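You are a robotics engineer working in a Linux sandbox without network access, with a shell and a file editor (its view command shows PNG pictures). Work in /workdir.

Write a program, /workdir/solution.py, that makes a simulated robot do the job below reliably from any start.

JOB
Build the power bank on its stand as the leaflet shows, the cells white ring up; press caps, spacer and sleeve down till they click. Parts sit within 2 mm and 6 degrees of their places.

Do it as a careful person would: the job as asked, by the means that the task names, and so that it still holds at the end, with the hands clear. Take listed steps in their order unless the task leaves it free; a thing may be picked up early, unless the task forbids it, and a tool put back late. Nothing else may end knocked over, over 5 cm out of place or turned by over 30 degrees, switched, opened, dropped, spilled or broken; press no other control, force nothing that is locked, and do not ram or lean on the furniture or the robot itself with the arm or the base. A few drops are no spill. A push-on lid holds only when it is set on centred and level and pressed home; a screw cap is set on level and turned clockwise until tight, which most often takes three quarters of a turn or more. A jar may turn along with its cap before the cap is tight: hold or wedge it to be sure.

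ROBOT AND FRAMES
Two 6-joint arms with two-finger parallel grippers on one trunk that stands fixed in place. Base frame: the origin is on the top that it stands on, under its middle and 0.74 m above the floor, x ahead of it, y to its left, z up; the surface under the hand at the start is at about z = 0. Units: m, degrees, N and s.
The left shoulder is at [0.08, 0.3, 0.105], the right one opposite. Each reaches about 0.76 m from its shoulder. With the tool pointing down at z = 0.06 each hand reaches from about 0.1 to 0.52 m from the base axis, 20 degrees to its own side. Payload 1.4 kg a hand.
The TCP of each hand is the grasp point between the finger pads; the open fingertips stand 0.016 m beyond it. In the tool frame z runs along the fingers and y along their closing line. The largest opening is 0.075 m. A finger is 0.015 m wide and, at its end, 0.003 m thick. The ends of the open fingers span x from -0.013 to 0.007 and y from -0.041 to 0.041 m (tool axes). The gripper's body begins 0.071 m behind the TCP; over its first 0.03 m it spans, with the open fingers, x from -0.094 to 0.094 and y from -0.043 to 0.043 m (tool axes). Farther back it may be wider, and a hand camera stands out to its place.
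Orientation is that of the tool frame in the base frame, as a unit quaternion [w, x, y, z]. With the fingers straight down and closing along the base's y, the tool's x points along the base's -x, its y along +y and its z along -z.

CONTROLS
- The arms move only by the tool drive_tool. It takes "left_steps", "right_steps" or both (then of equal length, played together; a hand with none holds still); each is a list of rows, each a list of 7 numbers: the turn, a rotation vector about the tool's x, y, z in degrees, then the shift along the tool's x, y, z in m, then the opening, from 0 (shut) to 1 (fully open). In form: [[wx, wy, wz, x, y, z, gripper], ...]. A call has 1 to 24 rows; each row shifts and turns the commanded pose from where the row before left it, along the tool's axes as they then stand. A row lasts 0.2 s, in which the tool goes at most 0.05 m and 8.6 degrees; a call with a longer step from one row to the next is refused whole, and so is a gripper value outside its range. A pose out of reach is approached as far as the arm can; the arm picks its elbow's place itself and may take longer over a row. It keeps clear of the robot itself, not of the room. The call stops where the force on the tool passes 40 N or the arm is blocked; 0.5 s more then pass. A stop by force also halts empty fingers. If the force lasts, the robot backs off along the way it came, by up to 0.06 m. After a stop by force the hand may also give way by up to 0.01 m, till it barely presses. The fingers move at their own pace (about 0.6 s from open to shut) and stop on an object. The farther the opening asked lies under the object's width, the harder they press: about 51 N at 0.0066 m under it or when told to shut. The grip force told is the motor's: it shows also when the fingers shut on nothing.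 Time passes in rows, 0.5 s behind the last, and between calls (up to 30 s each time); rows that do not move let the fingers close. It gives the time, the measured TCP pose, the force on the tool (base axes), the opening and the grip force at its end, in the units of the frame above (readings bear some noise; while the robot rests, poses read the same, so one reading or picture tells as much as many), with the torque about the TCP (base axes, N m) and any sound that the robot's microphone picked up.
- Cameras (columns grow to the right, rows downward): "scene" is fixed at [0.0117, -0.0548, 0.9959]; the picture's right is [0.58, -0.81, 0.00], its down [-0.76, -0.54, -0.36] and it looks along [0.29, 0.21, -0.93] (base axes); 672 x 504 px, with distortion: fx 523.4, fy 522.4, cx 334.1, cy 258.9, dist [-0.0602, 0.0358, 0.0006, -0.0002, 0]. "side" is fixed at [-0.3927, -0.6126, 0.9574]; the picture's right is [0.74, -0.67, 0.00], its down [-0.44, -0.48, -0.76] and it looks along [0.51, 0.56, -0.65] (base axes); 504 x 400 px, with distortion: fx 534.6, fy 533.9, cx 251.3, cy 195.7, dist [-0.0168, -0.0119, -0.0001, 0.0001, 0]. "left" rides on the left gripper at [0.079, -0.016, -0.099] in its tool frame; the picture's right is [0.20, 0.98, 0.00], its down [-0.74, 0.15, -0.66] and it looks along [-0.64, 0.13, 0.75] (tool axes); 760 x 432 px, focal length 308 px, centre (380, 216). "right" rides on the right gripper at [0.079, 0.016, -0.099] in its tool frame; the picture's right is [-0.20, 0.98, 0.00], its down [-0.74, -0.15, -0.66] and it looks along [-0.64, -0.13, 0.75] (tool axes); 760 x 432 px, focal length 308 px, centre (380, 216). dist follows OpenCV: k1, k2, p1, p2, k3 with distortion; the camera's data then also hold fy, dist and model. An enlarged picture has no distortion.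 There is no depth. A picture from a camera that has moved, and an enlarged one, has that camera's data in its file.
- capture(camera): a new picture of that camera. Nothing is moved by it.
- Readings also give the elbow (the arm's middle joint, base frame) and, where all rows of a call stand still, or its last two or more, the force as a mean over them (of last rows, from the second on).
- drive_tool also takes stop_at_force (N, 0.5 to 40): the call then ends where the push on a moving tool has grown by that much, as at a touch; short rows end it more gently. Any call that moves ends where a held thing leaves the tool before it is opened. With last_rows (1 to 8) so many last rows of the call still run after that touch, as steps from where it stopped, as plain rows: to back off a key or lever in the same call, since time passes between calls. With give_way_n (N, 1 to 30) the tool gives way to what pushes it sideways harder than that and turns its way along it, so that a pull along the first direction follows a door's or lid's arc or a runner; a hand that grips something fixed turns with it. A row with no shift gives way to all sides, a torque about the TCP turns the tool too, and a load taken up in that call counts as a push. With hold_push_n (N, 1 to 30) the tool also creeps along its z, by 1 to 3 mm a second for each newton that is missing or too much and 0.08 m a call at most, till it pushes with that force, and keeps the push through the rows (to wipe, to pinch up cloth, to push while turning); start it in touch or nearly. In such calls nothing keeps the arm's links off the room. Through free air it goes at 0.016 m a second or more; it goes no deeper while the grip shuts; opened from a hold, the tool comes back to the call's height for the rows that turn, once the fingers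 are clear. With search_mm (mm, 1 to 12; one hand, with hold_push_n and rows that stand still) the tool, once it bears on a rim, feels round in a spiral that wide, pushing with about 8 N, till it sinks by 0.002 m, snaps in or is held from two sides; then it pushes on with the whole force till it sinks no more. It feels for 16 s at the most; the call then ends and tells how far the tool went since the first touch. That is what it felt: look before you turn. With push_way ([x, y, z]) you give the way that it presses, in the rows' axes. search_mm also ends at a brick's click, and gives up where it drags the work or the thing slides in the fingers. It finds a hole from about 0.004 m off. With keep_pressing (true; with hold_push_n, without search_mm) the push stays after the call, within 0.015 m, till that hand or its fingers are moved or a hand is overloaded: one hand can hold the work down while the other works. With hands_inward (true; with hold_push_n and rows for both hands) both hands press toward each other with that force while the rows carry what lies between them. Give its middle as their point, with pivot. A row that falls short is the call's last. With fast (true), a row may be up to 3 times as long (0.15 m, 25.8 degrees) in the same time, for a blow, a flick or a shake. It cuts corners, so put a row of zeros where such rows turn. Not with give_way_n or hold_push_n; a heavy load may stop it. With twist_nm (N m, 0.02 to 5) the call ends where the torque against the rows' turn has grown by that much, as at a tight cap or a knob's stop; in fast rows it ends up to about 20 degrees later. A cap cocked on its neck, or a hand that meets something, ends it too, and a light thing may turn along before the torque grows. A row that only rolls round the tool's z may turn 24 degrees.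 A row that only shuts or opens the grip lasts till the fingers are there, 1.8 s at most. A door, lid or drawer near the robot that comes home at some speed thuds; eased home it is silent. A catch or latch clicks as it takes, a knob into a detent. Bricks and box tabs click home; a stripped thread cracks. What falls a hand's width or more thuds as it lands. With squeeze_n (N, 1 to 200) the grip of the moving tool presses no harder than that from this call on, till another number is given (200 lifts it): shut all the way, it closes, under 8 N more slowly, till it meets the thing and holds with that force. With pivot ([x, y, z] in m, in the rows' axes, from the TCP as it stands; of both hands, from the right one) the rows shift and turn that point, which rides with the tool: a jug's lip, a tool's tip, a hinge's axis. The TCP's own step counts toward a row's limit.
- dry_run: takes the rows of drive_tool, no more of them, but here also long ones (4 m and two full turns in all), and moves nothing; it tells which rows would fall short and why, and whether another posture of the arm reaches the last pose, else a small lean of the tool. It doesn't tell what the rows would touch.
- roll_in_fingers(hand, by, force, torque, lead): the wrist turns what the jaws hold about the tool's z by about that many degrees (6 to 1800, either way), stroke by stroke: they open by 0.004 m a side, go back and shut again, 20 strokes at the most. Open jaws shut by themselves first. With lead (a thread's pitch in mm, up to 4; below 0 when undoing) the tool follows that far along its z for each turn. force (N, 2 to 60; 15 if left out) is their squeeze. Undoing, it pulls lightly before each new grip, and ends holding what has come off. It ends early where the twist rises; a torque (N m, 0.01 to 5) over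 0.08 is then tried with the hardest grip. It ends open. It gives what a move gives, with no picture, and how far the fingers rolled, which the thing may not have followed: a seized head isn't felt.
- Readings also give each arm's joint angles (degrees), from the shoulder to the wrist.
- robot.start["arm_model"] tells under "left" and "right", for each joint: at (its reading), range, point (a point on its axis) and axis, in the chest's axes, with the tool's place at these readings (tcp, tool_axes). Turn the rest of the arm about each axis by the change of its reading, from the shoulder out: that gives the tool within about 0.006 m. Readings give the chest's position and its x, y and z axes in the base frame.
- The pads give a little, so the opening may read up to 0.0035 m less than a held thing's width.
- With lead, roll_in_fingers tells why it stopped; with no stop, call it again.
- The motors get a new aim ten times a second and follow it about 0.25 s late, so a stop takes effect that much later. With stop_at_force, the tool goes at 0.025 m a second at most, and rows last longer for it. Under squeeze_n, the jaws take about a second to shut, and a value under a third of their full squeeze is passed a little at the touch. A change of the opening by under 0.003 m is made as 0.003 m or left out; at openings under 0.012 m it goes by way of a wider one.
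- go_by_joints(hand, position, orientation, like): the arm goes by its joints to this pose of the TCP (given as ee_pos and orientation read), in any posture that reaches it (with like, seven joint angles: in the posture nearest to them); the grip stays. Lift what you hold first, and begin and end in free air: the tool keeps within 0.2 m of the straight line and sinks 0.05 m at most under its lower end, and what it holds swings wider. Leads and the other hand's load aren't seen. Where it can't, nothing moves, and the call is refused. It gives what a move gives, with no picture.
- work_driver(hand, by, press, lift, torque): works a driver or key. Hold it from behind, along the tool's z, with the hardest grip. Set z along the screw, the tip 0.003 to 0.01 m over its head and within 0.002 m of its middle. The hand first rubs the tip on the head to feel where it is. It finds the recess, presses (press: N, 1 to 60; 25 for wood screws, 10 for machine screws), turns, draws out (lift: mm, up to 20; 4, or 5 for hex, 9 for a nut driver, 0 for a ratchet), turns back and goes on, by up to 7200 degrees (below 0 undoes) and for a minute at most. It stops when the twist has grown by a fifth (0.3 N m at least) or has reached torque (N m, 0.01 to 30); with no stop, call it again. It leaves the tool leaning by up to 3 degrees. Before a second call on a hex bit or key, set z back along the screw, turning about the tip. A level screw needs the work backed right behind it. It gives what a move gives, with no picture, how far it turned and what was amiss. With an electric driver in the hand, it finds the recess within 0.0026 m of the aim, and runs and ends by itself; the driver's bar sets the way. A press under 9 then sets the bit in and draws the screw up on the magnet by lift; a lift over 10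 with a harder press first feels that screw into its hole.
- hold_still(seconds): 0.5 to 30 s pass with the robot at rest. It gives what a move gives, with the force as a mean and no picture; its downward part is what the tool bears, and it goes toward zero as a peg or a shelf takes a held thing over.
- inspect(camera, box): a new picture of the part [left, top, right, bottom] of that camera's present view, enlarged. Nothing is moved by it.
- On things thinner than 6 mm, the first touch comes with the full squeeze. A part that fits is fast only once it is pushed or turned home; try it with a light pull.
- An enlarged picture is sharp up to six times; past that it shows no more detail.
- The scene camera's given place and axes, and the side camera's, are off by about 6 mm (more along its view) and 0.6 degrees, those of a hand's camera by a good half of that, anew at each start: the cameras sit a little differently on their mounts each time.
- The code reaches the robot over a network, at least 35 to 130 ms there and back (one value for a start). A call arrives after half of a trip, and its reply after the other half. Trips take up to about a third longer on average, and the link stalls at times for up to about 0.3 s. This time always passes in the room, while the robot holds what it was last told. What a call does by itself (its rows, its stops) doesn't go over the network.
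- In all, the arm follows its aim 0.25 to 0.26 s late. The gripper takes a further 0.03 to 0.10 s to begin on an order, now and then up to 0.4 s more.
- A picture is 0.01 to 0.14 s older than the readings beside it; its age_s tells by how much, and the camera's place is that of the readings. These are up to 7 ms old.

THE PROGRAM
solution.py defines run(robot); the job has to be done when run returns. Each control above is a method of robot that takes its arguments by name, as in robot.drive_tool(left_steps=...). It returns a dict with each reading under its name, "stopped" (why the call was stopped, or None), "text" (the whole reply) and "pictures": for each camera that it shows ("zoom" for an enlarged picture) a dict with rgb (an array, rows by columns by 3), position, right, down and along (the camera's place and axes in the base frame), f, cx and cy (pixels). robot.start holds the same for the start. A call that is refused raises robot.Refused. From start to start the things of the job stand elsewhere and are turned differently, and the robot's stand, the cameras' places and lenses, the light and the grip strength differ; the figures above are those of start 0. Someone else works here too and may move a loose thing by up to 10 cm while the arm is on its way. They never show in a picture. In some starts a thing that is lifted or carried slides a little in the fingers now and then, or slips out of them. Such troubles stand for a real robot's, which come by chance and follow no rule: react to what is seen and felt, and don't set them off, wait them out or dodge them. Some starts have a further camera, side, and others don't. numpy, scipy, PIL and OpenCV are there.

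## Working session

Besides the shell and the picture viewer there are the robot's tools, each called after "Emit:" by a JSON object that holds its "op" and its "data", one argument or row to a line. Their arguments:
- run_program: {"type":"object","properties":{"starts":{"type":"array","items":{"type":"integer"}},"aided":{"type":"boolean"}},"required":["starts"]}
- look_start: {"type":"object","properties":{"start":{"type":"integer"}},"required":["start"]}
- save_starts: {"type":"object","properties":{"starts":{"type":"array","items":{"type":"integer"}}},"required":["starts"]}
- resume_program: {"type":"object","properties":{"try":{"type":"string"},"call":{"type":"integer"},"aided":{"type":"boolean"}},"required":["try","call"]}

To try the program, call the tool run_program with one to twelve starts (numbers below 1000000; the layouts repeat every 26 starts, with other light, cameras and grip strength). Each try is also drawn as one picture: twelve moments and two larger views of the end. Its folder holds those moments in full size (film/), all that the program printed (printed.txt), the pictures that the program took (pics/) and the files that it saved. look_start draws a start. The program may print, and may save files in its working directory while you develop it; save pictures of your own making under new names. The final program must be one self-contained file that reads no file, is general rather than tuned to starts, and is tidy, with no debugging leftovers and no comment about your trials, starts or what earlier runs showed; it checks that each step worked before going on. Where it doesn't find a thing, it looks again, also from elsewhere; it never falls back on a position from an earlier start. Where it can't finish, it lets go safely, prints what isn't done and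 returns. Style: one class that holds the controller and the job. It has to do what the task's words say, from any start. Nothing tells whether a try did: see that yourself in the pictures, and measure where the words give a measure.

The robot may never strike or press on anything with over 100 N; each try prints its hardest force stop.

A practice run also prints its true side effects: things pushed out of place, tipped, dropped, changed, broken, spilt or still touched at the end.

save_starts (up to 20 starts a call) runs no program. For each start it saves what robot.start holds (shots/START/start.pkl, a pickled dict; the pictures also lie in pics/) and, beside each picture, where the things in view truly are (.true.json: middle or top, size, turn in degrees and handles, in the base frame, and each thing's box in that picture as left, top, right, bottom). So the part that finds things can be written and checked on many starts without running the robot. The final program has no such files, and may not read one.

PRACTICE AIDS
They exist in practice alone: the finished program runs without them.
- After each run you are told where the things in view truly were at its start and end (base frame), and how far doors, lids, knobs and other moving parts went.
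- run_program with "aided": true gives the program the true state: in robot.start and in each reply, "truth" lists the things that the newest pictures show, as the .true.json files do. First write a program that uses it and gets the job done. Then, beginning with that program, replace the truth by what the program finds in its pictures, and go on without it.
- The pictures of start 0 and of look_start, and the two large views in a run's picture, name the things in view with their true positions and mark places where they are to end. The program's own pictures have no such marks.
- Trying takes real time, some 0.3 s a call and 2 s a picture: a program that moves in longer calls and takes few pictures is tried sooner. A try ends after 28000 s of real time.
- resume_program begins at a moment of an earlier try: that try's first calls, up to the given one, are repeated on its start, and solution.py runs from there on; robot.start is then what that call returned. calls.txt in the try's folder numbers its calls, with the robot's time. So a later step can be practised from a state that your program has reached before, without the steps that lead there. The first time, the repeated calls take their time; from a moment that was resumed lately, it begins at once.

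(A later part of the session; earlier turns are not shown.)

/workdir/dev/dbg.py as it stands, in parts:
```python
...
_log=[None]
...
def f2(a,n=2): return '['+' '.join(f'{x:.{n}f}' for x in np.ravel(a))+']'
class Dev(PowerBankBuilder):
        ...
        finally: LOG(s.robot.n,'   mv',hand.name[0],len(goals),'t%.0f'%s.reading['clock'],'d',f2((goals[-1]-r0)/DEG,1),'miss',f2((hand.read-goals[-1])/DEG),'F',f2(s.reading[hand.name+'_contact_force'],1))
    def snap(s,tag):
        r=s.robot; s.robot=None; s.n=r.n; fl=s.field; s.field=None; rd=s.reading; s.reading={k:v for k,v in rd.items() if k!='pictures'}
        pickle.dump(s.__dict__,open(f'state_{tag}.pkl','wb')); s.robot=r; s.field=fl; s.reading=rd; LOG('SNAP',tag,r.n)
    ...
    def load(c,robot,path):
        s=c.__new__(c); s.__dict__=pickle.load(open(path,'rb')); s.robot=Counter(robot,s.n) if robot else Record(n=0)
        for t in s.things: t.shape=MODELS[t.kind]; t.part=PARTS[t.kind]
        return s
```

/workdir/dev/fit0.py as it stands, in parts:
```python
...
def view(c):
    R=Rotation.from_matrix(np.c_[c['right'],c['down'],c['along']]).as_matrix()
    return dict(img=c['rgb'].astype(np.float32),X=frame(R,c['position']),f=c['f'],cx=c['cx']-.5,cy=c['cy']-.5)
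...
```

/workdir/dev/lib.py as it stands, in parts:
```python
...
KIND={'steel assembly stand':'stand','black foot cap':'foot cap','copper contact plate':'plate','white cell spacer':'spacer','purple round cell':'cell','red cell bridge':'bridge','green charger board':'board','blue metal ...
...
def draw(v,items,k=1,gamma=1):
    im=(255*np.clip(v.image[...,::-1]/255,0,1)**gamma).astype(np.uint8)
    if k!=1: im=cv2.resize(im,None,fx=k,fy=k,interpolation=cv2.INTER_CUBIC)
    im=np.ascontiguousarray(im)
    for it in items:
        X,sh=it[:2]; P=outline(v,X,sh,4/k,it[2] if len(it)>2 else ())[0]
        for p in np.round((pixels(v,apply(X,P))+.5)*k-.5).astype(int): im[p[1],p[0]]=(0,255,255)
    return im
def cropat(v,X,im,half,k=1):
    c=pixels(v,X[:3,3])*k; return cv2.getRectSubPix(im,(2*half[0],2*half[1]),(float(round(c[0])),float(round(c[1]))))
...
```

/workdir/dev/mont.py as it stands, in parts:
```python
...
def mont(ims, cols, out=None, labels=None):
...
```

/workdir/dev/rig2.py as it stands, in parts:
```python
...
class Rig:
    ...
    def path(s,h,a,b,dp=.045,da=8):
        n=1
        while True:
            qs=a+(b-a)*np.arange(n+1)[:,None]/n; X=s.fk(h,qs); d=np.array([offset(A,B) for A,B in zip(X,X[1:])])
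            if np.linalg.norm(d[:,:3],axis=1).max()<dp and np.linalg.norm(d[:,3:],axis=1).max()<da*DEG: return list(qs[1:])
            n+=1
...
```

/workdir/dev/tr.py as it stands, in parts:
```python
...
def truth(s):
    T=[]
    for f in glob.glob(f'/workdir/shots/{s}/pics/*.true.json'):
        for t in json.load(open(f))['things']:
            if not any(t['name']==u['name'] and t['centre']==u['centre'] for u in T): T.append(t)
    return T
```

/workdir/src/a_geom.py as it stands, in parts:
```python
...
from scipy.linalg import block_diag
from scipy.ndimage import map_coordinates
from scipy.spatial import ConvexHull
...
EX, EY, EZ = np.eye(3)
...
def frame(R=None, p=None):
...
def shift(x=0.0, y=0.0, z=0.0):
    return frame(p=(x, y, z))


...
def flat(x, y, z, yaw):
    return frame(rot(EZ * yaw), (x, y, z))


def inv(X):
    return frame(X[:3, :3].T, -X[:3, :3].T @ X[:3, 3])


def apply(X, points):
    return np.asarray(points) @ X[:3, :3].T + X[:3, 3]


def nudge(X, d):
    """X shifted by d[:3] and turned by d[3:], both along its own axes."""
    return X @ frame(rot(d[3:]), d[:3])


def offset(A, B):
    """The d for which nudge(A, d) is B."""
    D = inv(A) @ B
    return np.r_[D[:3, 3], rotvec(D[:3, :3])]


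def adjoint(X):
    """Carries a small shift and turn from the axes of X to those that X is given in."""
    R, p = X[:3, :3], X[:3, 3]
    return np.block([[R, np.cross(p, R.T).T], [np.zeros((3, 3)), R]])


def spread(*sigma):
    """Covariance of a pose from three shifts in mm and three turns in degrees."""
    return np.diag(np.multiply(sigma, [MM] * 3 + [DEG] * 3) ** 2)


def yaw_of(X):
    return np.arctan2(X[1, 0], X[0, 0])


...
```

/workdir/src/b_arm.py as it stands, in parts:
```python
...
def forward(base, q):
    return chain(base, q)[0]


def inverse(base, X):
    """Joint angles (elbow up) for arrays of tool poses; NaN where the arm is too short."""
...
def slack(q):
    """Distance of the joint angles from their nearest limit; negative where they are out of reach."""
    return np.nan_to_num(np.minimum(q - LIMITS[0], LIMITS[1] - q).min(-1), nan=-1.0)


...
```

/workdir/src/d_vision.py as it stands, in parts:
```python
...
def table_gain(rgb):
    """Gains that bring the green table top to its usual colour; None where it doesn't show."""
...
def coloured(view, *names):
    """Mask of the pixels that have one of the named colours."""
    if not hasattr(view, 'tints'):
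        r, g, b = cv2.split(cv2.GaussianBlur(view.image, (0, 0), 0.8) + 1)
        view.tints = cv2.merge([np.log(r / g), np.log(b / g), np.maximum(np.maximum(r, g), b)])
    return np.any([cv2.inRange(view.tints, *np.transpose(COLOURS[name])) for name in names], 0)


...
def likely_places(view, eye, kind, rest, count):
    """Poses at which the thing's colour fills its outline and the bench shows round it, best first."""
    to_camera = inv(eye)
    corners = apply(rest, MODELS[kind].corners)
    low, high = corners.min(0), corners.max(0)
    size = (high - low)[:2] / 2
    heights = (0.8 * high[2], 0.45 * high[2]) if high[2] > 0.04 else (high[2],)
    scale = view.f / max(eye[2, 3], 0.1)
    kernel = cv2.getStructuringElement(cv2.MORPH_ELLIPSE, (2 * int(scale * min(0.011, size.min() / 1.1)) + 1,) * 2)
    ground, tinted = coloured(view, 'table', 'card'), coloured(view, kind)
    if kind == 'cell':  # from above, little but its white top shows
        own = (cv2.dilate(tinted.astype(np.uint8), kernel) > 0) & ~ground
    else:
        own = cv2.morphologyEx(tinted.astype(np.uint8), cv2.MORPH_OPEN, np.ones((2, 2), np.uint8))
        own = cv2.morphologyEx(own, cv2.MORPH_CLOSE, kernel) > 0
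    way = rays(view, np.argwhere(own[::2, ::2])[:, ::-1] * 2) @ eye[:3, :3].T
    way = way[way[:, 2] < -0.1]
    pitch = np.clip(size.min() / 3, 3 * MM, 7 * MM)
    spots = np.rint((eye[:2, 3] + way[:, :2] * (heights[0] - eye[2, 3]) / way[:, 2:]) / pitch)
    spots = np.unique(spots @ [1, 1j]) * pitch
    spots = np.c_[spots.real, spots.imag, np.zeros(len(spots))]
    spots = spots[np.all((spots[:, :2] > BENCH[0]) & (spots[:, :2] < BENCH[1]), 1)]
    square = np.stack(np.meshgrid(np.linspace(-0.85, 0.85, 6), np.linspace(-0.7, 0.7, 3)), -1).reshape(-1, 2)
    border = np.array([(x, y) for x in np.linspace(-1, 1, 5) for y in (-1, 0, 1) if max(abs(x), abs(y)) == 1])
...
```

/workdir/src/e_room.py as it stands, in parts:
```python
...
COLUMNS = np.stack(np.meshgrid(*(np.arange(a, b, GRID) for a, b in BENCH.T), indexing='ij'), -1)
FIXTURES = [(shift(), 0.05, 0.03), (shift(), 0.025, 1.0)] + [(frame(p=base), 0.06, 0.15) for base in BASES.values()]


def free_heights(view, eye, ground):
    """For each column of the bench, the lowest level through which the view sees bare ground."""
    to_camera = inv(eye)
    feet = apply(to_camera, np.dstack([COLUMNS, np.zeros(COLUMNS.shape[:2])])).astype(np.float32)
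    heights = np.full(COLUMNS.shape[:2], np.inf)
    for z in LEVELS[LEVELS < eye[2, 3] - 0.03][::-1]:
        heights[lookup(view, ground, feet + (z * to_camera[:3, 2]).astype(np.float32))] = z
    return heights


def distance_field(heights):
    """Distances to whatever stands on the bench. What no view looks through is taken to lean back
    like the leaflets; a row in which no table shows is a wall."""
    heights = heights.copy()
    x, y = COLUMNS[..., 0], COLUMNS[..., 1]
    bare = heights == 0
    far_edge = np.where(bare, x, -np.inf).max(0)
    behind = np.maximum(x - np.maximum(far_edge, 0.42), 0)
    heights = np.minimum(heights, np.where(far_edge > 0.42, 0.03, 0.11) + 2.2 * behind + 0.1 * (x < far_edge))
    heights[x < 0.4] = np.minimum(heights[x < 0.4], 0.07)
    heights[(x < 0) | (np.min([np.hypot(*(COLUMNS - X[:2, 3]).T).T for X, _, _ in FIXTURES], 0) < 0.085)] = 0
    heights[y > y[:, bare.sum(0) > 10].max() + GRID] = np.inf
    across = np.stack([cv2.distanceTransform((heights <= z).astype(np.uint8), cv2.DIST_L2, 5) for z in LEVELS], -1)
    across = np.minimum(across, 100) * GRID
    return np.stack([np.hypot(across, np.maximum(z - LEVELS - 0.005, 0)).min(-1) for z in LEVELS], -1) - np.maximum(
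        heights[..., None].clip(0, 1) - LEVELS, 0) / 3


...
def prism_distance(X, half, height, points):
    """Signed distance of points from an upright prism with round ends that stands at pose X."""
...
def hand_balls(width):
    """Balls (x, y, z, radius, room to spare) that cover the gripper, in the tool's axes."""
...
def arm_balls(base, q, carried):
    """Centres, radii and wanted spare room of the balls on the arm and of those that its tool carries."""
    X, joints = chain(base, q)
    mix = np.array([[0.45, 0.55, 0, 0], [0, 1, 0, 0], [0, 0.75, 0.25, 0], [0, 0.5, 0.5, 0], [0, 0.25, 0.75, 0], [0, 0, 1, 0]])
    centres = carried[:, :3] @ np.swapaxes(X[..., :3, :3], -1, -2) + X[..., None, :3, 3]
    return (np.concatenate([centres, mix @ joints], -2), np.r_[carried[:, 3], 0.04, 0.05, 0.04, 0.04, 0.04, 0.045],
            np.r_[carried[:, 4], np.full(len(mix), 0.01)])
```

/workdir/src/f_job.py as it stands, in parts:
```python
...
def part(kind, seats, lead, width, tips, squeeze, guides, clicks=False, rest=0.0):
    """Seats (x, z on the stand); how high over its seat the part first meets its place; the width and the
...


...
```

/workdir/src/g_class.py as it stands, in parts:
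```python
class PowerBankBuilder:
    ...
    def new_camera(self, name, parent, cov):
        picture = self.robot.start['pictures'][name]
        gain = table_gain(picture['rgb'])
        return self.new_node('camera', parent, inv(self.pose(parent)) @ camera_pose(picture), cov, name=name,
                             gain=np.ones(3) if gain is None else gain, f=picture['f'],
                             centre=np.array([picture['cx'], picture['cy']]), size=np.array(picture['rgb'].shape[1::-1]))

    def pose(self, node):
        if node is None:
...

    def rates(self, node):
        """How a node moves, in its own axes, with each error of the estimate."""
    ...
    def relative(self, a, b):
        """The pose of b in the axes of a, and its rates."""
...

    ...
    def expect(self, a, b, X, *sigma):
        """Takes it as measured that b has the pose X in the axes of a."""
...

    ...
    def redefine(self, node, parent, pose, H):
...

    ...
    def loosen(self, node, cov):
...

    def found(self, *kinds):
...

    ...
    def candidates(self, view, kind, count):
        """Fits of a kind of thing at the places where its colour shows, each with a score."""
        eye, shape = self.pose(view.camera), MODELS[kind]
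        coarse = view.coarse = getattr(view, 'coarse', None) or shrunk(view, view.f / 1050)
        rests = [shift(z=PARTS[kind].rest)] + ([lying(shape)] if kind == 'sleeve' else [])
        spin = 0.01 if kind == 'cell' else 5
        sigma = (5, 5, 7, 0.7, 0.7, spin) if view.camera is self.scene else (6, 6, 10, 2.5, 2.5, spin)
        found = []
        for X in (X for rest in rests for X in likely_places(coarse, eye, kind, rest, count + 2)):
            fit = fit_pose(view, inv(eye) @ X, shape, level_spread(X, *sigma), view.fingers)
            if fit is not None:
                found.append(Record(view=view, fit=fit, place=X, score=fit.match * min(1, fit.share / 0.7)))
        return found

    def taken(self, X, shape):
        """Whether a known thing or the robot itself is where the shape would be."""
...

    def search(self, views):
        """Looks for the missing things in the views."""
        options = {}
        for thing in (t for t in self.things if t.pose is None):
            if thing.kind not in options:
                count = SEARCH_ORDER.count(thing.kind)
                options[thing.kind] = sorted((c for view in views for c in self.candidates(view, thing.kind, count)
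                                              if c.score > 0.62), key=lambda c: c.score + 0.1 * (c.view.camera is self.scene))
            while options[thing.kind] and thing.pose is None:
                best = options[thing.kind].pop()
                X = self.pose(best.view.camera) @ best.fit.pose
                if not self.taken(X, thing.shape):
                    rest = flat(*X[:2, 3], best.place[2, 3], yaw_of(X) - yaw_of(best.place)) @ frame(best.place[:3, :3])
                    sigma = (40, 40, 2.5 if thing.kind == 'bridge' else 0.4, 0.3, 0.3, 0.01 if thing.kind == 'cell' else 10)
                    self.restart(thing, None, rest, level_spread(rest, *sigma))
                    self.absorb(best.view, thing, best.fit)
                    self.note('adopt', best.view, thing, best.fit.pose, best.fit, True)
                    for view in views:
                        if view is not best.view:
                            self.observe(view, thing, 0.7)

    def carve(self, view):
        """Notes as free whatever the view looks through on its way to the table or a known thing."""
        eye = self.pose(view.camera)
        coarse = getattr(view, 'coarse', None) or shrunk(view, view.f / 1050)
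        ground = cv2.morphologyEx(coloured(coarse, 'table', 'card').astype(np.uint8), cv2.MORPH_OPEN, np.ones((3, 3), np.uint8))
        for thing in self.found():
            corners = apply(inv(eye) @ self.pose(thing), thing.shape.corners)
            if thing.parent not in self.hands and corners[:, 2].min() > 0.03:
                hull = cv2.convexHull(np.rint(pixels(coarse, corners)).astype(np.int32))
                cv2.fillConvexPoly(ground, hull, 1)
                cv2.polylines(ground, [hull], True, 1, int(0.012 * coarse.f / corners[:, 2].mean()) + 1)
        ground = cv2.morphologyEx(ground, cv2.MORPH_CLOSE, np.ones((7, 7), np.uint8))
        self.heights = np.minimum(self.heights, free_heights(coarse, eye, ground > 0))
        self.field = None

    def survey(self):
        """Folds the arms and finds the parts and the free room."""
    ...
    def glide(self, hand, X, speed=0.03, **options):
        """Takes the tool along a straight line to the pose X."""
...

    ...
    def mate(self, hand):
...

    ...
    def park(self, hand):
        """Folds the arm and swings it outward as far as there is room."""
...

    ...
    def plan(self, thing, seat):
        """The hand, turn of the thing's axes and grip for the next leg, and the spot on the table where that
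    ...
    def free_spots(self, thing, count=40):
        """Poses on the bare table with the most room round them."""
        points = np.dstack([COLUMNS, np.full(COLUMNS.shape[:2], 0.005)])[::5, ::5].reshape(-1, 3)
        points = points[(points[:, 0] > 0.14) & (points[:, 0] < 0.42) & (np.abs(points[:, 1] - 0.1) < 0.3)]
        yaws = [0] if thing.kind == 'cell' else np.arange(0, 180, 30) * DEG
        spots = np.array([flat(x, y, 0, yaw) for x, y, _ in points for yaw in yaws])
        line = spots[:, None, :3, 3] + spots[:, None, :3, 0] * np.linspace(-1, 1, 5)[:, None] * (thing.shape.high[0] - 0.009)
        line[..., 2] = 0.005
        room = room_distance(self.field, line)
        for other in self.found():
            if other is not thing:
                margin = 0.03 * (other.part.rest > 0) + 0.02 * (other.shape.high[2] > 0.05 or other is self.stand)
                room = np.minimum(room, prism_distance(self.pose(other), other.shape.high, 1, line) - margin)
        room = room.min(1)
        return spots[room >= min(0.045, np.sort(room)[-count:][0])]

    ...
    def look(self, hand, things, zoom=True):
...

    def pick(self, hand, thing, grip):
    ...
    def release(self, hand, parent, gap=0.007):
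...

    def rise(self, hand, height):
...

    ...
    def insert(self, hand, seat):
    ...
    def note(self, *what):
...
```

```bash
cd /workdir; export OMP_NUM_THREADS=1; cat > dev/ana.py <<'E'
from dbg import *
def compare(b,s,show=True):
    T=[t for t in truth(s%26) if t['name'] in KIND]; A=[];B=[];N=[]
    for t in b.found():
        X=b.pose(t); c=apply(X,(t.shape.low+t.shape.high)/2)
        C=[u for u in T if KIND[u['name']]==t.kind]
        if not C: continue
        u=min(C,key=lambda u:np.linalg.norm(c-u['centre'])); A.append(c);B.append(u['centre']);N.append((t.kind,((yaw_of(X)/DEG-u['yaw']+90)%180-90)*(t.kind!='cell')))
    A=np.array(A);B=np.array(B); ok=np.linalg.norm(A-B,axis=1)<.05
    a=A[:,0]+1j*A[:,1]; c=B[:,0]+1j*B[:,1]; r=np.sum((c[ok]-c[ok].mean())*np.conj(a[ok]-a[ok].mean())); r/=abs(r)
    e=((a-a[ok].mean())*r+c[ok].mean()-c)*1e3
    print(s,'shift',f2((A-B)[ok].mean(0)*1e3,0),'rot %.1f'%(np.angle(r)/DEG),'rms %.1f'%np.sqrt(np.mean(abs(e[ok])**2)),'bad',[(n[0],round(abs(x)),round(n[1]+np.angle(r)/DEG*(n[0]!='cell'))) for n,x in zip(N,e) if abs(x)>4 or abs(n[1]+np.angle(r)/DEG*(n[0]!='cell'))>3],'missing',[t.kind for t in b.things if t.pose is None])
def hmap(b,k=2):
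    F=distance_field(b.heights); h=(F<=0.001).sum(-1)
    im=cv2.applyColorMap(np.clip(h*12,0,255).astype(np.uint8),cv2.COLORMAP_JET); im[h==0]=0
    im=cv2.resize(im,None,fx=k,fy=k,interpolation=0)
    for t in b.found():
        p=(apply(b.pose(t),t.shape.corners)[:,:2]-BENCH[0])/GRID*k
        cv2.polylines(im,[cv2.convexHull(p[:,::-1].astype(np.int32))],True,(255,255,255),1)
    return im[::-1,::-1].copy()
E
cat > /tmp/b.py <<'E'
import sys; sys.path.insert(0,'/workdir/dev')
from ana import *
ims=[]
for s in (0,19):
    b=Dev.load(None,f'/workdir/runs/016_start{s}/state_survey.pkl'); compare(b,s); ims.append(hmap(b,3))
    for h in b.hands: print(h.error[0]/DEG,np.sqrt(np.diag(b.cov)[h.slot])[:6]/DEG,h.friction/DEG)
mont(ims,1,'/workdir/v/a.png')
E
python3 /tmp/b.py; grep -E "fingers|mv|adopt|TEXT" runs/016_start19/log.txt; grep -c NO runs/016_start19/log.txt;grep -c OK runs/016_start19/log.txt
```

```text
0 shift [0 -4 -1] rot 0.9 rms 1.2 bad [] missing []
[-1.12  -0.489  0.002 -0.496  1.087 -2.132] [0.267 0.346 0.292 0.262 0.258 0.352] [0.4  1.   0.75 0.55 0.45 0.35]
[-1.203 -0.737  0.415  1.64   0.545  0.036] [0.264 0.383 0.353 0.295 0.253 0.371] [0.42 1.   0.75 0.55 0.45 0.35]
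19 shift [4 1 -0] rot -0.2 rms 1.1 bad [] missing ['spacer']
[-0.108  0.028 -0.612 -0.686  0.455 -1.005] [0.517 0.44  0.387 0.309 0.283 0.415] [0.4  1.   0.75 0.55 0.45 0.43]
[-2.018  0.151 -1.621  1.664 -1.845  0.484] [0.697 0.793 0.811 0.666 0.417 0.994] [0.48  1.036 0.75  0.55  0.45  0.35 ]
1    mv l 20 t5 d [0.0 -30.4 20.9 6.3 -0.5 -61.4] miss [-0.60 -0.02 -0.54 0.36 -0.10 -0.30] F [0.7 0.5 1.2]
2 fingers fingers left f307 OK m0.89 s1.00 [0.3 -0.6 -1.5 0.1 -0.0 -0.1]
3 fingers fingers left f900 OK m0.91 s1.00 [-0.0 -0.0 0.1 -0.1 0.0 -0.1]
4    mv r 10 t7 d [-0.0 -34.0 29.0 0.8 -0.6 -0.3] miss [0.00 -0.22 0.06 0.06 -0.00 -0.10] F [1.7 -0.1 0.2]
5 fingers fingers right f307 OK m1.00 s1.00 [4.2 -1.5 -1.0 0.2 0.1 -0.1]
6 fingers fingers right f892 OK m1.00 s1.00 [-0.0 0.0 0.4 0.2 0.1 0.1]
7    mv l 14 t11 d [-62.0 0.0 0.4 -0.4 0.1 0.3] miss [0.40 -0.52 0.66 -0.44 -0.30 1.30] F [0.9 -0.7 0.5]
8    mv r 2 t12 d [-0.5 0.2 -0.2 -0.1 0.0 0.1] miss [0.10 0.88 0.06 -0.14 -0.00 0.00] F [-1.5 0.6 -1.6]
21    mv l 10 t15 d [-45.3 0.5 -0.7 0.4 0.3 -1.3] miss [-0.30 -0.02 0.86 -0.24 -0.20 0.40] F [0.0 1.2 -1.5]
22    mv r 10 t18 d [44.9 -0.9 -0.1 0.1 0.0 0.0] miss [-0.40 0.18 -0.14 0.16 0.40 -0.30] F [0.4 -0.2 -1.0]
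34 adopt stand scene f1274 OK m0.90 s1.00 [0.0 0.0 0.0 0.0 0.0 0.0]
34 adopt plate scene f1274 OK m1.00 s1.00 [0.0 0.0 0.0 0.0 0.0 0.0]
34 adopt sleeve scene f1274 OK m0.96 s1.00 [0.0 0.0 0.0 0.0 0.0 0.0]
34 adopt top cap scene f1274 OK m1.00 s1.00 [0.0 0.0 0.0 0.0 0.0 0.0]
34 adopt bridge scene f1274 OK m1.00 s1.00 [0.0 0.0 0.0 0.0 0.0 0.0]
34 adopt board scene f1274 OK m0.91 s1.00 [0.0 0.0 0.0 0.0 0.0 0.0]
34 adopt foot cap scene f1274 OK m1.00 s1.00 [0.0 0.0 0.0 0.0 0.0 0.0]
34 adopt dust cap scene f1274 OK m1.00 s1.00 [0.0 0.0 0.0 0.0 0.0 0.0]
34 adopt dust cap kept f307 OK m1.00 s1.00 [0.0 0.0 0.0 0.0 0.0 0.0]
34 adopt cell scene f1274 OK m1.00 s1.00 [0.0 0.0 0.0 0.0 0.0 0.0]
34 adopt cell scene f1274 OK m1.00 s1.00 [0.0 0.0 0.0 0.0 0.0 0.0]
34 adopt cell scene f1274 OK m1.00 s1.00 [0.0 0.0 0.0 0.0 0.0 0.0]
34 adopt cell scene f1274 OK m0.95 s1.00 [0.0 0.0 0.0 0.0 0.0 0.0]
34 adopt cell kept f307 OK m1.00 s1.00 [0.0 0.0 0.0 0.0 0.0 0.0]
12
41
```

View /workdir/v/a.png

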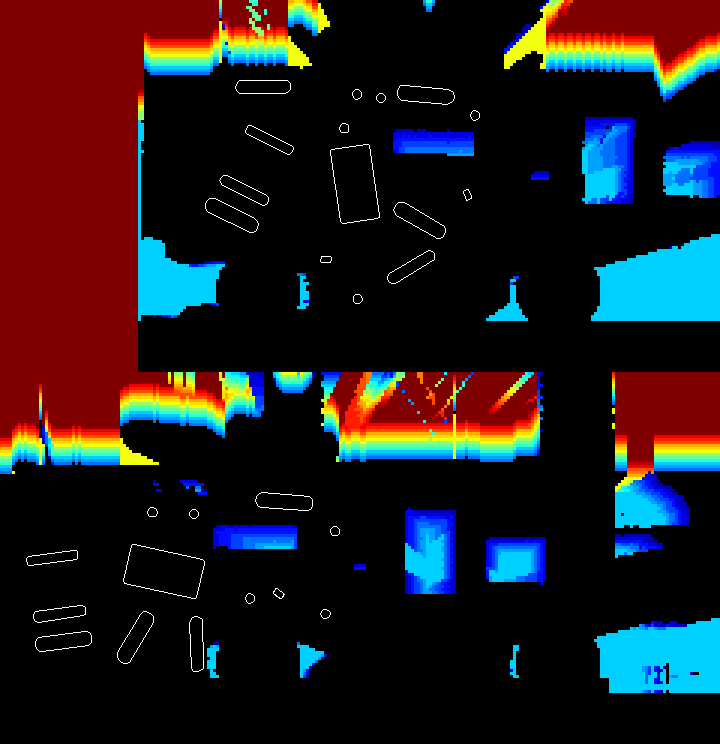

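```bash
cd /workdir; export OMP_NUM_THREADS=1; ls runs/016_start0/pics | head -8; cat > /tmp/b.py <<'E'
import sys; sys.path.insert(0,'/workdir/dev')
from ana import *
import json
ims=[]
for s in (0,19):
    F=sorted(glob.glob(f'/workdir/runs/016_start{s}/pics/*.png'))
    for i in (4,6,16):
        c=json.load(open(F[i][:-4]+'.json')); rgb=cv2.imread(F[i])[...,::-1]
        v=Record(image=(rgb*table_gain(rgb)).astype(np.float32)); im=np.clip(v.image[...,::-1],0,255).astype(np.uint8).copy()
        im[coloured(v,'card')]=(255,0,255); im[coloured(v,'table')]//=2; ims.append(cv2.resize(im,None,fx=.7,fy=.7))
mont(ims,3,'/workdir/v/a.png')
E
python3 /tmp/b.py
```

```text
000_left.json
000_left.png
000_right.json
000_right.png
000_scene.json
000_scene.png
000_side.json
000_side.png
```

View /workdir/v/a.png

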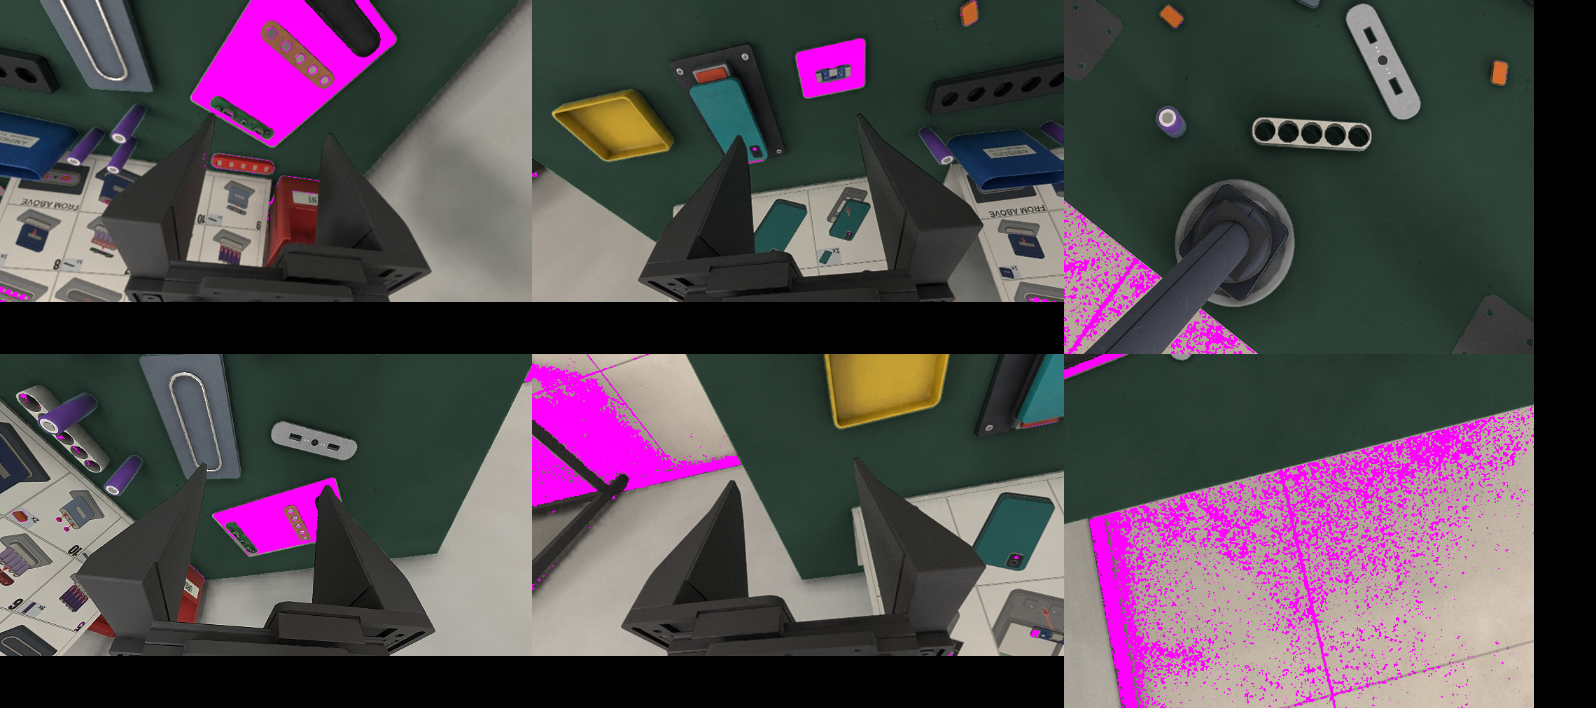

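```bash
cd /workdir; export OMP_NUM_THREADS=1; df -h . | tail -1; python3 - <<'E'
p='/workdir/src/g_class.py'; s=open(p).read()
s=s.replace('''            if thing.parent not in self.hands and corners[:, 2].min() > 0.03:''','''            if (view.camera is self.scene or thing.shape.high[2] < 0.02) and corners[:, 2].min() > 0.03:''')
s=s.replace('''        self.heights = np.minimum(self.heights, free_heights(coarse, eye, ground > 0))
''','''        self.heights = np.minimum(self.heights, free_heights(coarse, eye, ground > 0))
        for thing in self.found():
            self.heights[prism_distance(self.pose(thing), thing.shape.high, 1, FEET + 0.03 * EZ) < 0.012] = 0
''')
s=s.replace("points = np.dstack([COLUMNS, np.full(COLUMNS.shape[:2], 0.005)])[::5, ::5].reshape(-1, 3)","points = FEET[::5, ::5].reshape(-1, 3)")
open(p,'w').write(s)
p='/workdir/src/e_room.py'; s=open(p).read()
s=s.replace("FIXTURES =","FEET = np.dstack([COLUMNS, np.zeros(COLUMNS.shape[:2])])\nFIXTURES =")
s=s.replace("apply(to_camera, np.dstack([COLUMNS, np.zeros(COLUMNS.shape[:2])]))","apply(to_camera, FEET)")
s=s.replace('''    behind = np.maximum(x - np.maximum(far_edge, 0.42), 0)
    heights = np.minimum(heights, np.where(far_edge > 0.42, 0.03, 0.11) + 2.2 * behind + 0.1 * (x < far_edge))
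    heights[x < 0.4] = np.minimum(heights[x < 0.4], 0.07)
''','''    behind = np.maximum(x - np.maximum(grey_opening(far_edge, 25), 0.42), 0)
    heights = np.minimum(heights, np.maximum(0.03 + 2.2 * behind, np.where(x < 0.4, 0.06, 0.13 * (x < far_edge))))
''')
s=s.replace("< 0.085)] = 0","< 0.1)] = 0")
open(p,'w').write(s)
p='/workdir/src/a_geom.py'; s=open(p).read()
s=s.replace("import map_coordinates","import grey_opening, map_coordinates")
open(p,'w').write(s)
p='/workdir/dev/dbg.py'; s=open(p).read()
s=s.replace("    def snap(s,tag):","""    def search(s,views):
        if not isinstance(s.robot,Record):
            s.views=[Record(**{**{k:x for k,x in v.__dict__.items() if k not in('tints','coarse')},'image':cv2.imencode('.jpg',np.clip(v.image*.8,0,255).astype(np.uint8),[1,97,cv2.IMWRITE_JPEG_SAMPLING_FACTOR,cv2.IMWRITE_JPEG_SAMPLING_FACTOR_444])[1]}) for v in views]
            s.snap('search%d'%s.robot.n); s.views=None
        return super().search(views)
    def snap(s,tag):""")
s=s.replace("        return s\n","""        for v in getattr(s,'views',None) or []: v.image=cv2.imdecode(v.image,1).astype(np.float32)/.8
        if not robot: s.keep=False
        return s
""")
open(p,'w').write(s)
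E
cat > solution.py <<'E'
import sys; sys.path.insert(0,'/workdir/dev')
from dbg import *
def run(robot):
    b=Dev(robot); b.survey(); b.snap('survey')
    print('missing',[t.kind for t in b.things if t.pose is None])
    t=b.found('foot cap')[0]; seat=t.part.seats[0]
    p=b.plan(t,seat); b.park(b.mate(p.hand))
    b.redefine(t,None,t.pose@p.turn,adjoint(inv(p.turn))@b.rates(t))
    b.pick(p.hand,t,p.grip); b.snap('picked')
    b.insert(p.hand,seat); b.snap('in')
    b.glide(p.hand,b.pose(b.stand)@shift(z=-.004)@seat@inv(t.pose),.01,free=False)
    b.look(p.hand,[t,b.stand]); b.note('seated',t,offset(seat,b.relative(b.stand,t)[0]))
    b.release(p.hand,b.stand); t.built=True; b.rise(p.hand,.03); b.loosen(t,spread(1,1,1,1,1,1))
    b.look(p.hand,[t,b.stand]); b.note('left',t,offset(seat,b.relative(b.stand,t)[0])); b.snap('foot')
E
```

```text
/dev/vda        252G  2.9G   79G   4% /
```

Emit:
{"op": "run_program", "data": {
  "starts": [0,19]
}}

```text
start 0: the program crashed; ended at 15 s after 34 calls; force stops 0; side effects: none; picture: runs/017_start0/film.png
truly, at the start (base frame, m): steel assembly stand middle [0.276, 0.114, 0.009], turned -171.0 degrees; copper contact plate middle [0.26, 0.334, 0.015], turned -116.0 degrees; purple round cell middle [0.047, 0.105, 0.033], turned 92.0 degrees; purple round cell middle [0.416, -0.122, 0.033], turned -12.0 degrees; purple round cell middle [0.447, 0.064, 0.033], turned 91.0 degrees; purple round cell middle [0.386, 0.137, 0.033], turned 151.0 degrees; purple round cell middle [0.454, 0.113, 0.033], turned 128.0 degrees; red cell bridge middle [0.466, 0.3, 0.008], turned -89.0 degrees; green charger board middle [0.361, 0.285, 0.018], turned -116.0 degrees; black foot cap middle [0.21,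 0.358, 0.018], turned -116.0 degrees; white cell spacer middle [0.112, -0.001, 0.011], turned -58.0 degrees; blue metal sleeve middle [0.455, -0.024, 0.043], turned -94.0 degrees; grey top cap middle [0.205, -0.016, 0.004], turned -119.0 degrees; orange dust cap middle [0.258, -0.11, 0.005], turned 24.0 degrees; orange dust cap middle [0.125, 0.169, 0.005], turned -95.0 degrees; teal phone back middle [0.324, -0.39, 0.031], turned -90.0 degrees
truly, at the end (base frame, m): steel assembly stand middle [0.276, 0.114, 0.009], turned -171.0 degrees; copper contact plate middle [0.26, 0.334, 0.015], turned -116.0 degrees; purple round cell middle [0.047, 0.105, 0.033], turned 92.0 degrees; purple round cell middle [0.416, -0.122, 0.033], turned -12.0 degrees; purple round cell middle [0.447, 0.064, 0.033], turned 91.0 degrees; purple round cell middle [0.386, 0.137, 0.033], turned 151.0 degrees; purple round cell middle [0.454, 0.113, 0.033], turned 128.0 degrees; red cell bridge middle [0.466, 0.3, 0.008], turned -89.0 degrees; green charger board middle [0.361, 0.285, 0.018], turned -116.0 degrees; black foot cap middle [0.21, 0.358, 0.018], turned -116.0 degrees; white cell spacer middle [0.112, -0.001, 0.011], turned -58.0 degrees; blue metal sleeve middle [0.455, -0.024, 0.043], turned -94.0 degrees; grey top cap middle [0.205, -0.016, 0.004], turned -119.0 degrees; orange dust cap middle [0.258, -0.11, 0.005], turned 24.0 degrees; orange dust cap middle [0.125, 0.169, 0.005], turned -95.0 degrees; new socket board middle [0.289, -0.255, 0.015], turned -90.0 degrees
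missing []
Traceback (most recent call last):
  File "solution.py", line 7, in run
    p=b.plan(t,seat); b.park(b.mate(p.hand))
                      ~~~~~~^^^^^^^^^^^^^^^^
  File "/workdir/src/g_class.py", line 430, in park
    self.travel(hand, stances[room.argmax()])
    ~~~~~~~~~~~^^^^^^^^^^^^^^^^^^^^^^^^^^^^^^
  File "/workdir/src/g_class.py", line 419, in travel
    stops, room = self.route(hand, goal)
                  ~~~~~~~~~~^^^^^^^^^^^^
  File "/workdir/src/g_class.py", line 395, in route
    tips, slim = forward(hand.base, ends)[:, :3, 3], np.minimum(self.clearance(hand, ends), 0.02)
                                                                ~~~~~~~~~~~~~~^^^^^^^^^^^^
  File "/workdir/src/g_class.py", line 377, in clearance
    balls = hand_balls(0.04)[[0, 14, 16, 34, 36, 40, 42, 44, 45, 47, 49, 51]] + [0, 0, 0, 0.015, 0]
            ~~~~~~~~~~~~~~~~^^^^^^^^^^^^^^^^^^^^^^^^^^^^^^^^^^^^^^^^^^^^^^^^^
IndexError: index 51 is out of bounds for axis 0 with size 51

start 19: the program crashed; ended at 19 s after 34 calls; force stops 0; side effects: none; picture: runs/017_start19/film.png
truly, at the start (base frame, m): steel assembly stand middle [0.241, 0.49, 0.009], turned -103.0 degrees; copper contact plate middle [0.158, 0.699, 0.015], turned -82.0 degrees; purple round cell middle [0.359, 0.514, 0.033], turned 162.0 degrees; purple round cell middle [0.156, 0.17, 0.033], turned -12.0 degrees; purple round cell middle [0.356, 0.43, 0.033], turned 30.0 degrees; purple round cell middle [0.187, 0.32, 0.033], turned 79.0 degrees; purple round cell middle [0.32, 0.15, 0.033], turned 166.0 degrees; red cell bridge middle [0.097, 0.426, 0.008], turned 1.0 degrees; green charger board middle [0.269, 0.714, 0.018], turned -82.0 degrees; black foot cap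 middle [0.103, 0.691, 0.018], turned -82.0 degrees; white cell spacer middle [0.402, 0.453, 0.011], turned -91.0 degrees; blue metal sleeve middle [0.378, 0.251, 0.043], turned -94.0 degrees; grey top cap middle [0.11, 0.548, 0.004], turned -31.0 degrees; orange dust cap middle [0.423, 0.192, 0.005], turned -90.0 degrees; orange dust cap middle [0.196, 0.263, 0.005], turned -126.0 degrees; long parts board middle [0.186, 0.702, 0.007], turned -82.0 degrees
truly, at the end (base frame, m): steel assembly stand middle [0.241, 0.49, 0.009], turned -103.0 degrees; copper contact plate middle [0.158, 0.699, 0.015], turned -82.0 degrees; purple round cell middle [0.359, 0.514, 0.033], turned 162.0 degrees; purple round cell middle [0.156, 0.17, 0.033], turned -12.0 degrees; purple round cell middle [0.356, 0.43, 0.033], turned 30.0 degrees; purple round cell middle [0.187, 0.32, 0.033], turned 79.0 degrees; purple round cell middle [0.32, 0.15, 0.033], turned 166.0 degrees; red cell bridge middle [0.097, 0.426, 0.008], turned 1.0 degrees; green charger board middle [0.269, 0.714, 0.018], turned -82.0 degrees; black foot cap middle [0.103, 0.691, 0.018], turned -82.0 degrees; white cell spacer middle [0.402, 0.453, 0.011], turned -91.0 degrees; blue metal sleeve middle [0.378, 0.251, 0.043], turned -94.0 degrees; grey top cap middle [0.11, 0.548, 0.004], turned -31.0 degrees; orange dust cap middle [0.423, 0.192, 0.005], turned -90.0 degrees; orange dust cap middle [0.196, 0.263, 0.005], turned -126.0 degrees; new socket board middle [0.239, 0.095, 0.015], turned -90.0 degrees
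missing ['spacer']
Traceback (most recent call last):
  File "solution.py", line 7, in run
    p=b.plan(t,seat); b.park(b.mate(p.hand))
                      ~~~~~~^^^^^^^^^^^^^^^^
  File "/workdir/src/g_class.py", line 430, in park
    self.travel(hand, stances[room.argmax()])
    ~~~~~~~~~~~^^^^^^^^^^^^^^^^^^^^^^^^^^^^^^
  File "/workdir/src/g_class.py", line 419, in travel
    stops, room = self.route(hand, goal)
                  ~~~~~~~~~~^^^^^^^^^^^^
  File "/workdir/src/g_class.py", line 395, in route
    tips, slim = forward(hand.base, ends)[:, :3, 3], np.minimum(self.clearance(hand, ends), 0.02)
                                                                ~~~~~~~~~~~~~~^^^^^^^^^^^^
  File "/workdir/src/g_class.py", line 377, in clearance
    balls = hand_balls(0.04)[[0, 14, 16, 34, 36, 40, 42, 44, 45, 47, 49, 51]] + [0, 0, 0, 0.015, 0]
            ~~~~~~~~~~~~~~~~^^^^^^^^^^^^^^^^^^^^^^^^^^^^^^^^^^^^^^^^^^^^^^^^^
IndexError: index 51 is out of bounds for axis 0 with size 51
```

```bash
cd /workdir; export OMP_NUM_THREADS=1; python3 - <<'E'
p='/workdir/src/g_class.py'; s=open(p).read()
s=s.replace('''            balls = hand_balls(0.04)[[0, 14, 16, 34, 36, 40, 42, 44, 45, 47, 49, 51]] + [0, 0, 0, 0.015, 0]
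            for centre, radius, _ in zip(*arm_balls(mate.base, mate.read + mate.error.sum(0), balls)):''','''            for centre, radius, _ in zip(*arm_balls(mate.base, mate.read + mate.error.sum(0), ROUGH_HAND)):''')
open(p,'w').write(s)
p='/workdir/src/e_room.py'; s=open(p).read()
s=s.replace("\n\n\ndef free_heights","""
ROUGH_HAND = np.array([(0, 0, -10, 45, 0), (-15, 0, -60, 55, 0), (-65, 0, -60, 55, 0), (65, 0, -95, 35, 0),
                       (-44, 0, -125, 35, 0), (-44, 0, -185, 42, 0)]) * MM


def free_heights""")
open(p,'w').write(s)
E
cat > dev/mock.py <<'E'
from ana import *
import dbg
dbg._log[0]=open('/tmp/mock.log','w')
class Fake:
    def __init__(s,b):
        s.b=b; s.n=0; s.r=dict(b.reading); s.cmd={h.name:forward(h.base,h.aim) for h in b.hands}; s.q={h.name:h.read.copy() for h in b.hands}
    def drive_tool(s,**kw):
        s.n+=1
        for h in BASES:
            rows=kw.get(h+'_steps',[]); assert len(rows)<=24
            for r in rows:
                assert np.linalg.norm(r[:3])<=8.6 and np.linalg.norm(r[3:6])<=.05 and 0<=r[6]<=1,r
                s.cmd[h]=nudge(s.cmd[h],np.r_[r[3:6],np.array(r[:3])*DEG]); c=inverse(BASES[h],s.cmd[h])
                assert slack(c)>-1.5*DEG,(c/DEG)
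                s.q[h]=np.clip(s.q[h],c-FRICTION,c+FRICTION); s.r['clock']+=.2
                s.r[h+'_width']=r[6]*.075 if r[6] else getattr(s.b,'expected',0)
            q=s.q[h]/DEG*SIGNS[h]+[0,0,90,0,90,0]; s.r[h+'_joint angles']=list(np.insert(q,2,0).round(1))
        s.r['text']=''; s.r['stopped']=None; return dict(s.r)
class Mock(Dev):
    def photograph(s,hand,things=()): s.robot.n+=1; return Record(camera=hand.camera)
    def observe(s,view,thing,least=.6): s.expect(view.camera,thing,s.relative(view.camera,thing)[0],.2,.2,.2,.2,.2,.2); return True
    def carve(s,v): pass
    def pick(s,hand,thing,*a,**k): s.expected=thing.part.width; return super().pick(hand,thing,*a,**k)
    def snap(s,t): pass
def mock(path):
    b=Mock.load(None,path); b.robot=Fake(b); return b
E
cat > /tmp/b.py <<'E'
import sys; sys.path.insert(0,'/workdir/dev')
from mock import *
ims=[]
for s in (0,19):
    b=mock(f'/workdir/runs/017_start{s}/state_survey.pkl'); ims.append(hmap(b,3)); t0=time.time()
    t=b.found('foot cap')[0]; seat=t.part.seats[0]
    p=b.plan(t,seat); b.park(b.mate(p.hand))
    b.redefine(t,None,t.pose@p.turn,adjoint(inv(p.turn))@b.rates(t))
    b.pick(p.hand,t,p.grip); b.snap('picked')
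    b.insert(p.hand,seat); b.snap('in')
    b.glide(p.hand,b.pose(b.stand)@shift(z=-.004)@seat@inv(t.pose),.01,free=False)
    b.look(p.hand,[t,b.stand]); b.note('seated',t,offset(seat,b.relative(b.stand,t)[0]))
    b.release(p.hand,b.stand); t.built=True; b.rise(p.hand,.03); b.loosen(t,spread(1,1,1,1,1,1))
    print(time.time()-t0)
    for t in b.things[1:]:
        if t.pose is not None and not t.built: b.plan(t,t.part.seats[0])
    print(time.time()-t0)
b=Dev.load(None,f'/workdir/runs/017_start19/state_search34.pkl')
for v in b.views[2::3]:
    print([(round(c.score,2),f2(c.place[:2,3]*1e3,0)) for c in b.candidates(v,'spacer',1)])
    im=draw(v,[]); im[coloured(v,'spacer')]=(255,0,255); ims.append(cropat(v,inv(b.pose(b.scene))@shift(.402,.453,.01),im,(180,180)))
mont([ims[0],ims[1],np.hstack(ims[2:])],1,'/workdir/v/a.png')
E
python3 /tmp/b.py; cut -c1-140 /tmp/mock.log | grep -v mv
```

```text
0.6874279975891113
0.945575475692749
0.6946055889129639
0.9274387359619141
[(np.float64(0.29), '[117 546]'), (np.float64(0.1), '[194 678]'), (np.float64(0.91), '[411 447]')]
[(np.float64(0.27), '[117 546]'), (np.float64(0.1), '[169 653]'), (np.float64(0.08), '[216 678]')]
0 PLAN foot cap [213 357 13] left lean 0 cost 0.2 
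0 route right 0.0 [45 -8 13 -60 -8 13 -60 -8 13]
1 route left 0.0 [-45 -9 14 30 -15 40 30 -15 40]
5 hover foot cap [0.16 0.12 0.09 -0.02 0.01 0.01]
6 grasp foot cap [0.07 0.06 0.15 -0.02 0.01 0.01]
7 width foot cap 26.00
8 route left 0.0 [30 -14 42 -34 13 16 -34 13 16]
10 align foot cap [-4.62 4.47 -0.00 3.30 3.49 -0.05] 6.46
12 align foot cap [0.35 0.12 0.00 0.06 -0.07 0.06] 0.39
13 entered foot cap [-0.38 0.80 -0.04 0.51 0.41 0.06]
15 seated foot cap [0.08 -0.11 -3.91 -0.04 -0.03 0.06]
17 PLAN plate [264 332 13] left lean 0 cost 0.0 
17 PLAN sleeve [455 -31 0] left lean 30 cost 3.9 
17 PLAN top cap [203 -19 0] left lean 0 cost 0.2 
17 PLAN bridge [470 294 0] left lean 0 cost 0.0 
17 PLAN board [365 281 13] left lean 0 cost 0.0 
17 PLAN spacer [110 -2 -0] left lean 0 cost 0.0 
17 PLAN dust cap [125 168 0] right lean 20 cost 2.0 
17 PLAN dust cap [255 -115 0] left lean 0 cost 0.3 
17 PLAN cell [46 105 0] left lean 0 cost 0.0 
17 PLAN cell [448 58 -0] left lean 10 cost 0.5 
17 PLAN cell [456 107 -0] left lean 0 cost 0.2 
17 PLAN cell [388 132 -0] left lean 0 cost 0.0 
17 PLAN cell [413 -130 -0] right lean 20 cost 1.7 
0 PLAN foot cap [107 692 13] left lean 0 cost 0.0 
0 route right 0.0 [45 -8 13 -60 -8 13 -60 -8 13]
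1 route left 0.0 [-45 -8 13 85 39 -26 85 39 -26]
6 hover foot cap [-0.23 0.28 -0.37 0.04 -0.07 0.06]
7 grasp foot cap [0.45 0.36 0.22 -0.00 0.12 -0.04]
8 width foot cap 26.00
9 route left 0.0 [85 39 -22 51 9 20 51 9 20]
11 align foot cap [-6.20 3.22 -0.00 2.36 4.56 -0.02] 6.99
13 align foot cap [-0.13 0.22 -0.00 0.04 -0.02 -0.12] 0.34
14 entered foot cap [-0.95 0.64 0.45 0.31 0.51 -0.12]
16 seated foot cap [0.11 0.03 -4.09 0.04 -0.02 -0.02]
18 PLAN plate [163 700 13] left lean 0 cost 0.0 
18 PLAN sleeve [384 249 0] left lean 20 cost 1.7 
18 PLAN top cap [114 549 -0] left lean 0 cost 0.1 
18 PLAN bridge [101 426 4] left lean 0 cost 6.3 
18 PLAN board [274 714 13] left lean 10 cost 0.4 
18 PLAN dust cap [201 262 -0] left lean 10 cost 2.9 
18 PLAN dust cap [201 262 -0] left lean 10 cost 2.9 
18 PLAN cell [365 513 -0] left lean 0 cost 0.0 
18 PLAN cell [191 320 0] left lean 0 cost 6.3 
18 PLAN cell [361 430 -0] left lean 0 cost 0.0 
18 PLAN cell [324 148 -0] left lean 0 cost 0.0 
18 PLAN cell [159 169 -0] left lean 0 cost 0.1 
```

View /workdir/v/a.png

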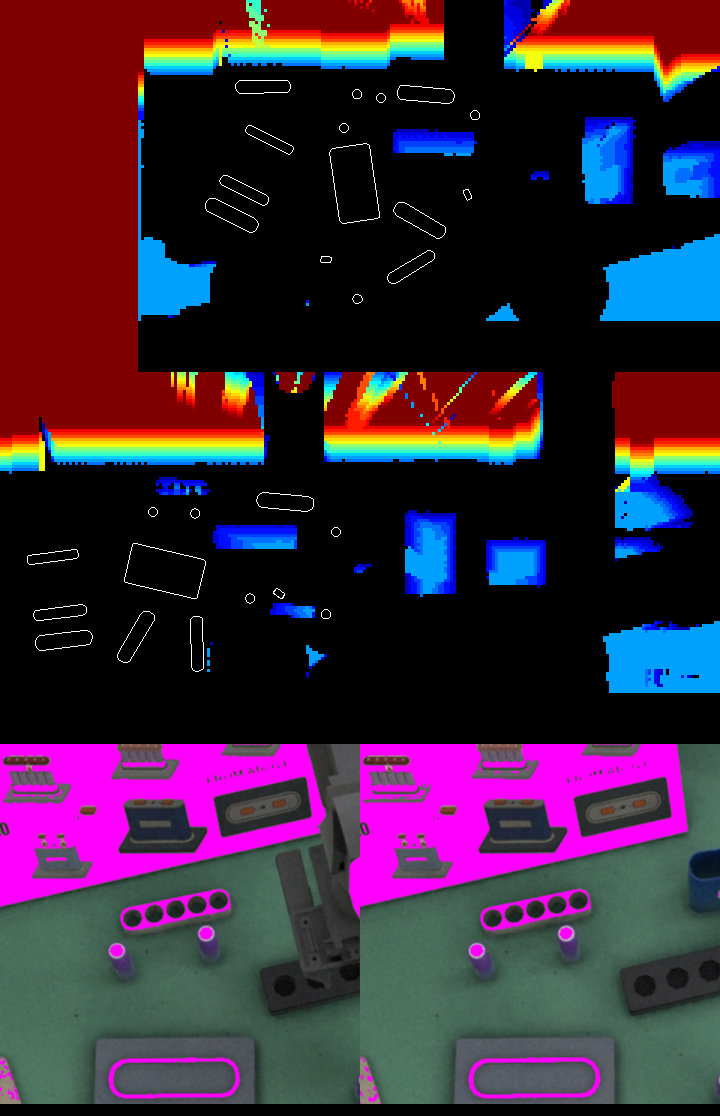

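```bash
cd /workdir; export OMP_NUM_THREADS=1; python3 - <<'E'
p='/workdir/src/d_vision.py'; s=open(p).read()
s=s.replace("(2 * int(scale * min(0.011, size.min() / 1.1)) + 1,) * 2)","(2 * int(scale * min(0.013, size.min() * 1.15)) + 1,) * 2)")
s=s.replace('''        own = cv2.morphologyEx(tinted.astype(np.uint8), cv2.MORPH_OPEN, np.ones((2, 2), np.uint8))
        own = cv2.morphologyEx(own, cv2.MORPH_CLOSE, kernel) > 0
''','''        speck = np.ones((1, 1) if kind == 'spacer' else (2, 2), np.uint8)
        own = cv2.morphologyEx(cv2.morphologyEx(tinted.astype(np.uint8), cv2.MORPH_OPEN, speck), cv2.MORPH_CLOSE, kernel) > 0
''')
open(p,'w').write(s)
p='/workdir/src/g_class.py'; s=open(p).read()
s=s.replace("likely_places(coarse, eye, kind, rest, count + 2)):\n","likely_places(coarse, eye, kind, rest, count + 3)):\n            if self.taken(X, shape):\n                continue\n")
s=s.replace('''                X = self.pose(best.view.camera) @ best.fit.pose
                if not self.taken(X, thing.shape):
                    rest = flat(*X[:2, 3], best.place[2, 3], yaw_of(X) - yaw_of(best.place)) @ frame(best.place[:3, :3])
''','''                eye = self.pose(best.view.camera)
                X = eye @ best.fit.pose
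                way = X[:3, 3] - eye[:3, 3]
                rest = flat(*(eye[:3, 3] + way * (best.place[2, 3] - eye[2, 3]) / way[2]),
                            yaw_of(X) - yaw_of(best.place)) @ frame(best.place[:3, :3])
                if not self.taken(rest, thing.shape):
''')
open(p,'w').write(s)
E
cat > /tmp/b.py <<'E'
import sys; sys.path.insert(0,'/workdir/dev')
from mock import *
for s in (0,19):
    b=Dev.load(None,f'/workdir/runs/017_start{s}/state_search34.pkl'); t0=time.time(); b.search(b.views); compare(b,s); print(time.time()-t0)
E
python3 /tmp/b.py
```

```text
0 shift [0 -4 -1] rot 0.9 rms 1.2 bad [] missing []
13.716285228729248
19 shift [4 -0 -0] rot -0.0 rms 1.1 bad [] missing ['spacer']
11.365132093429565
```

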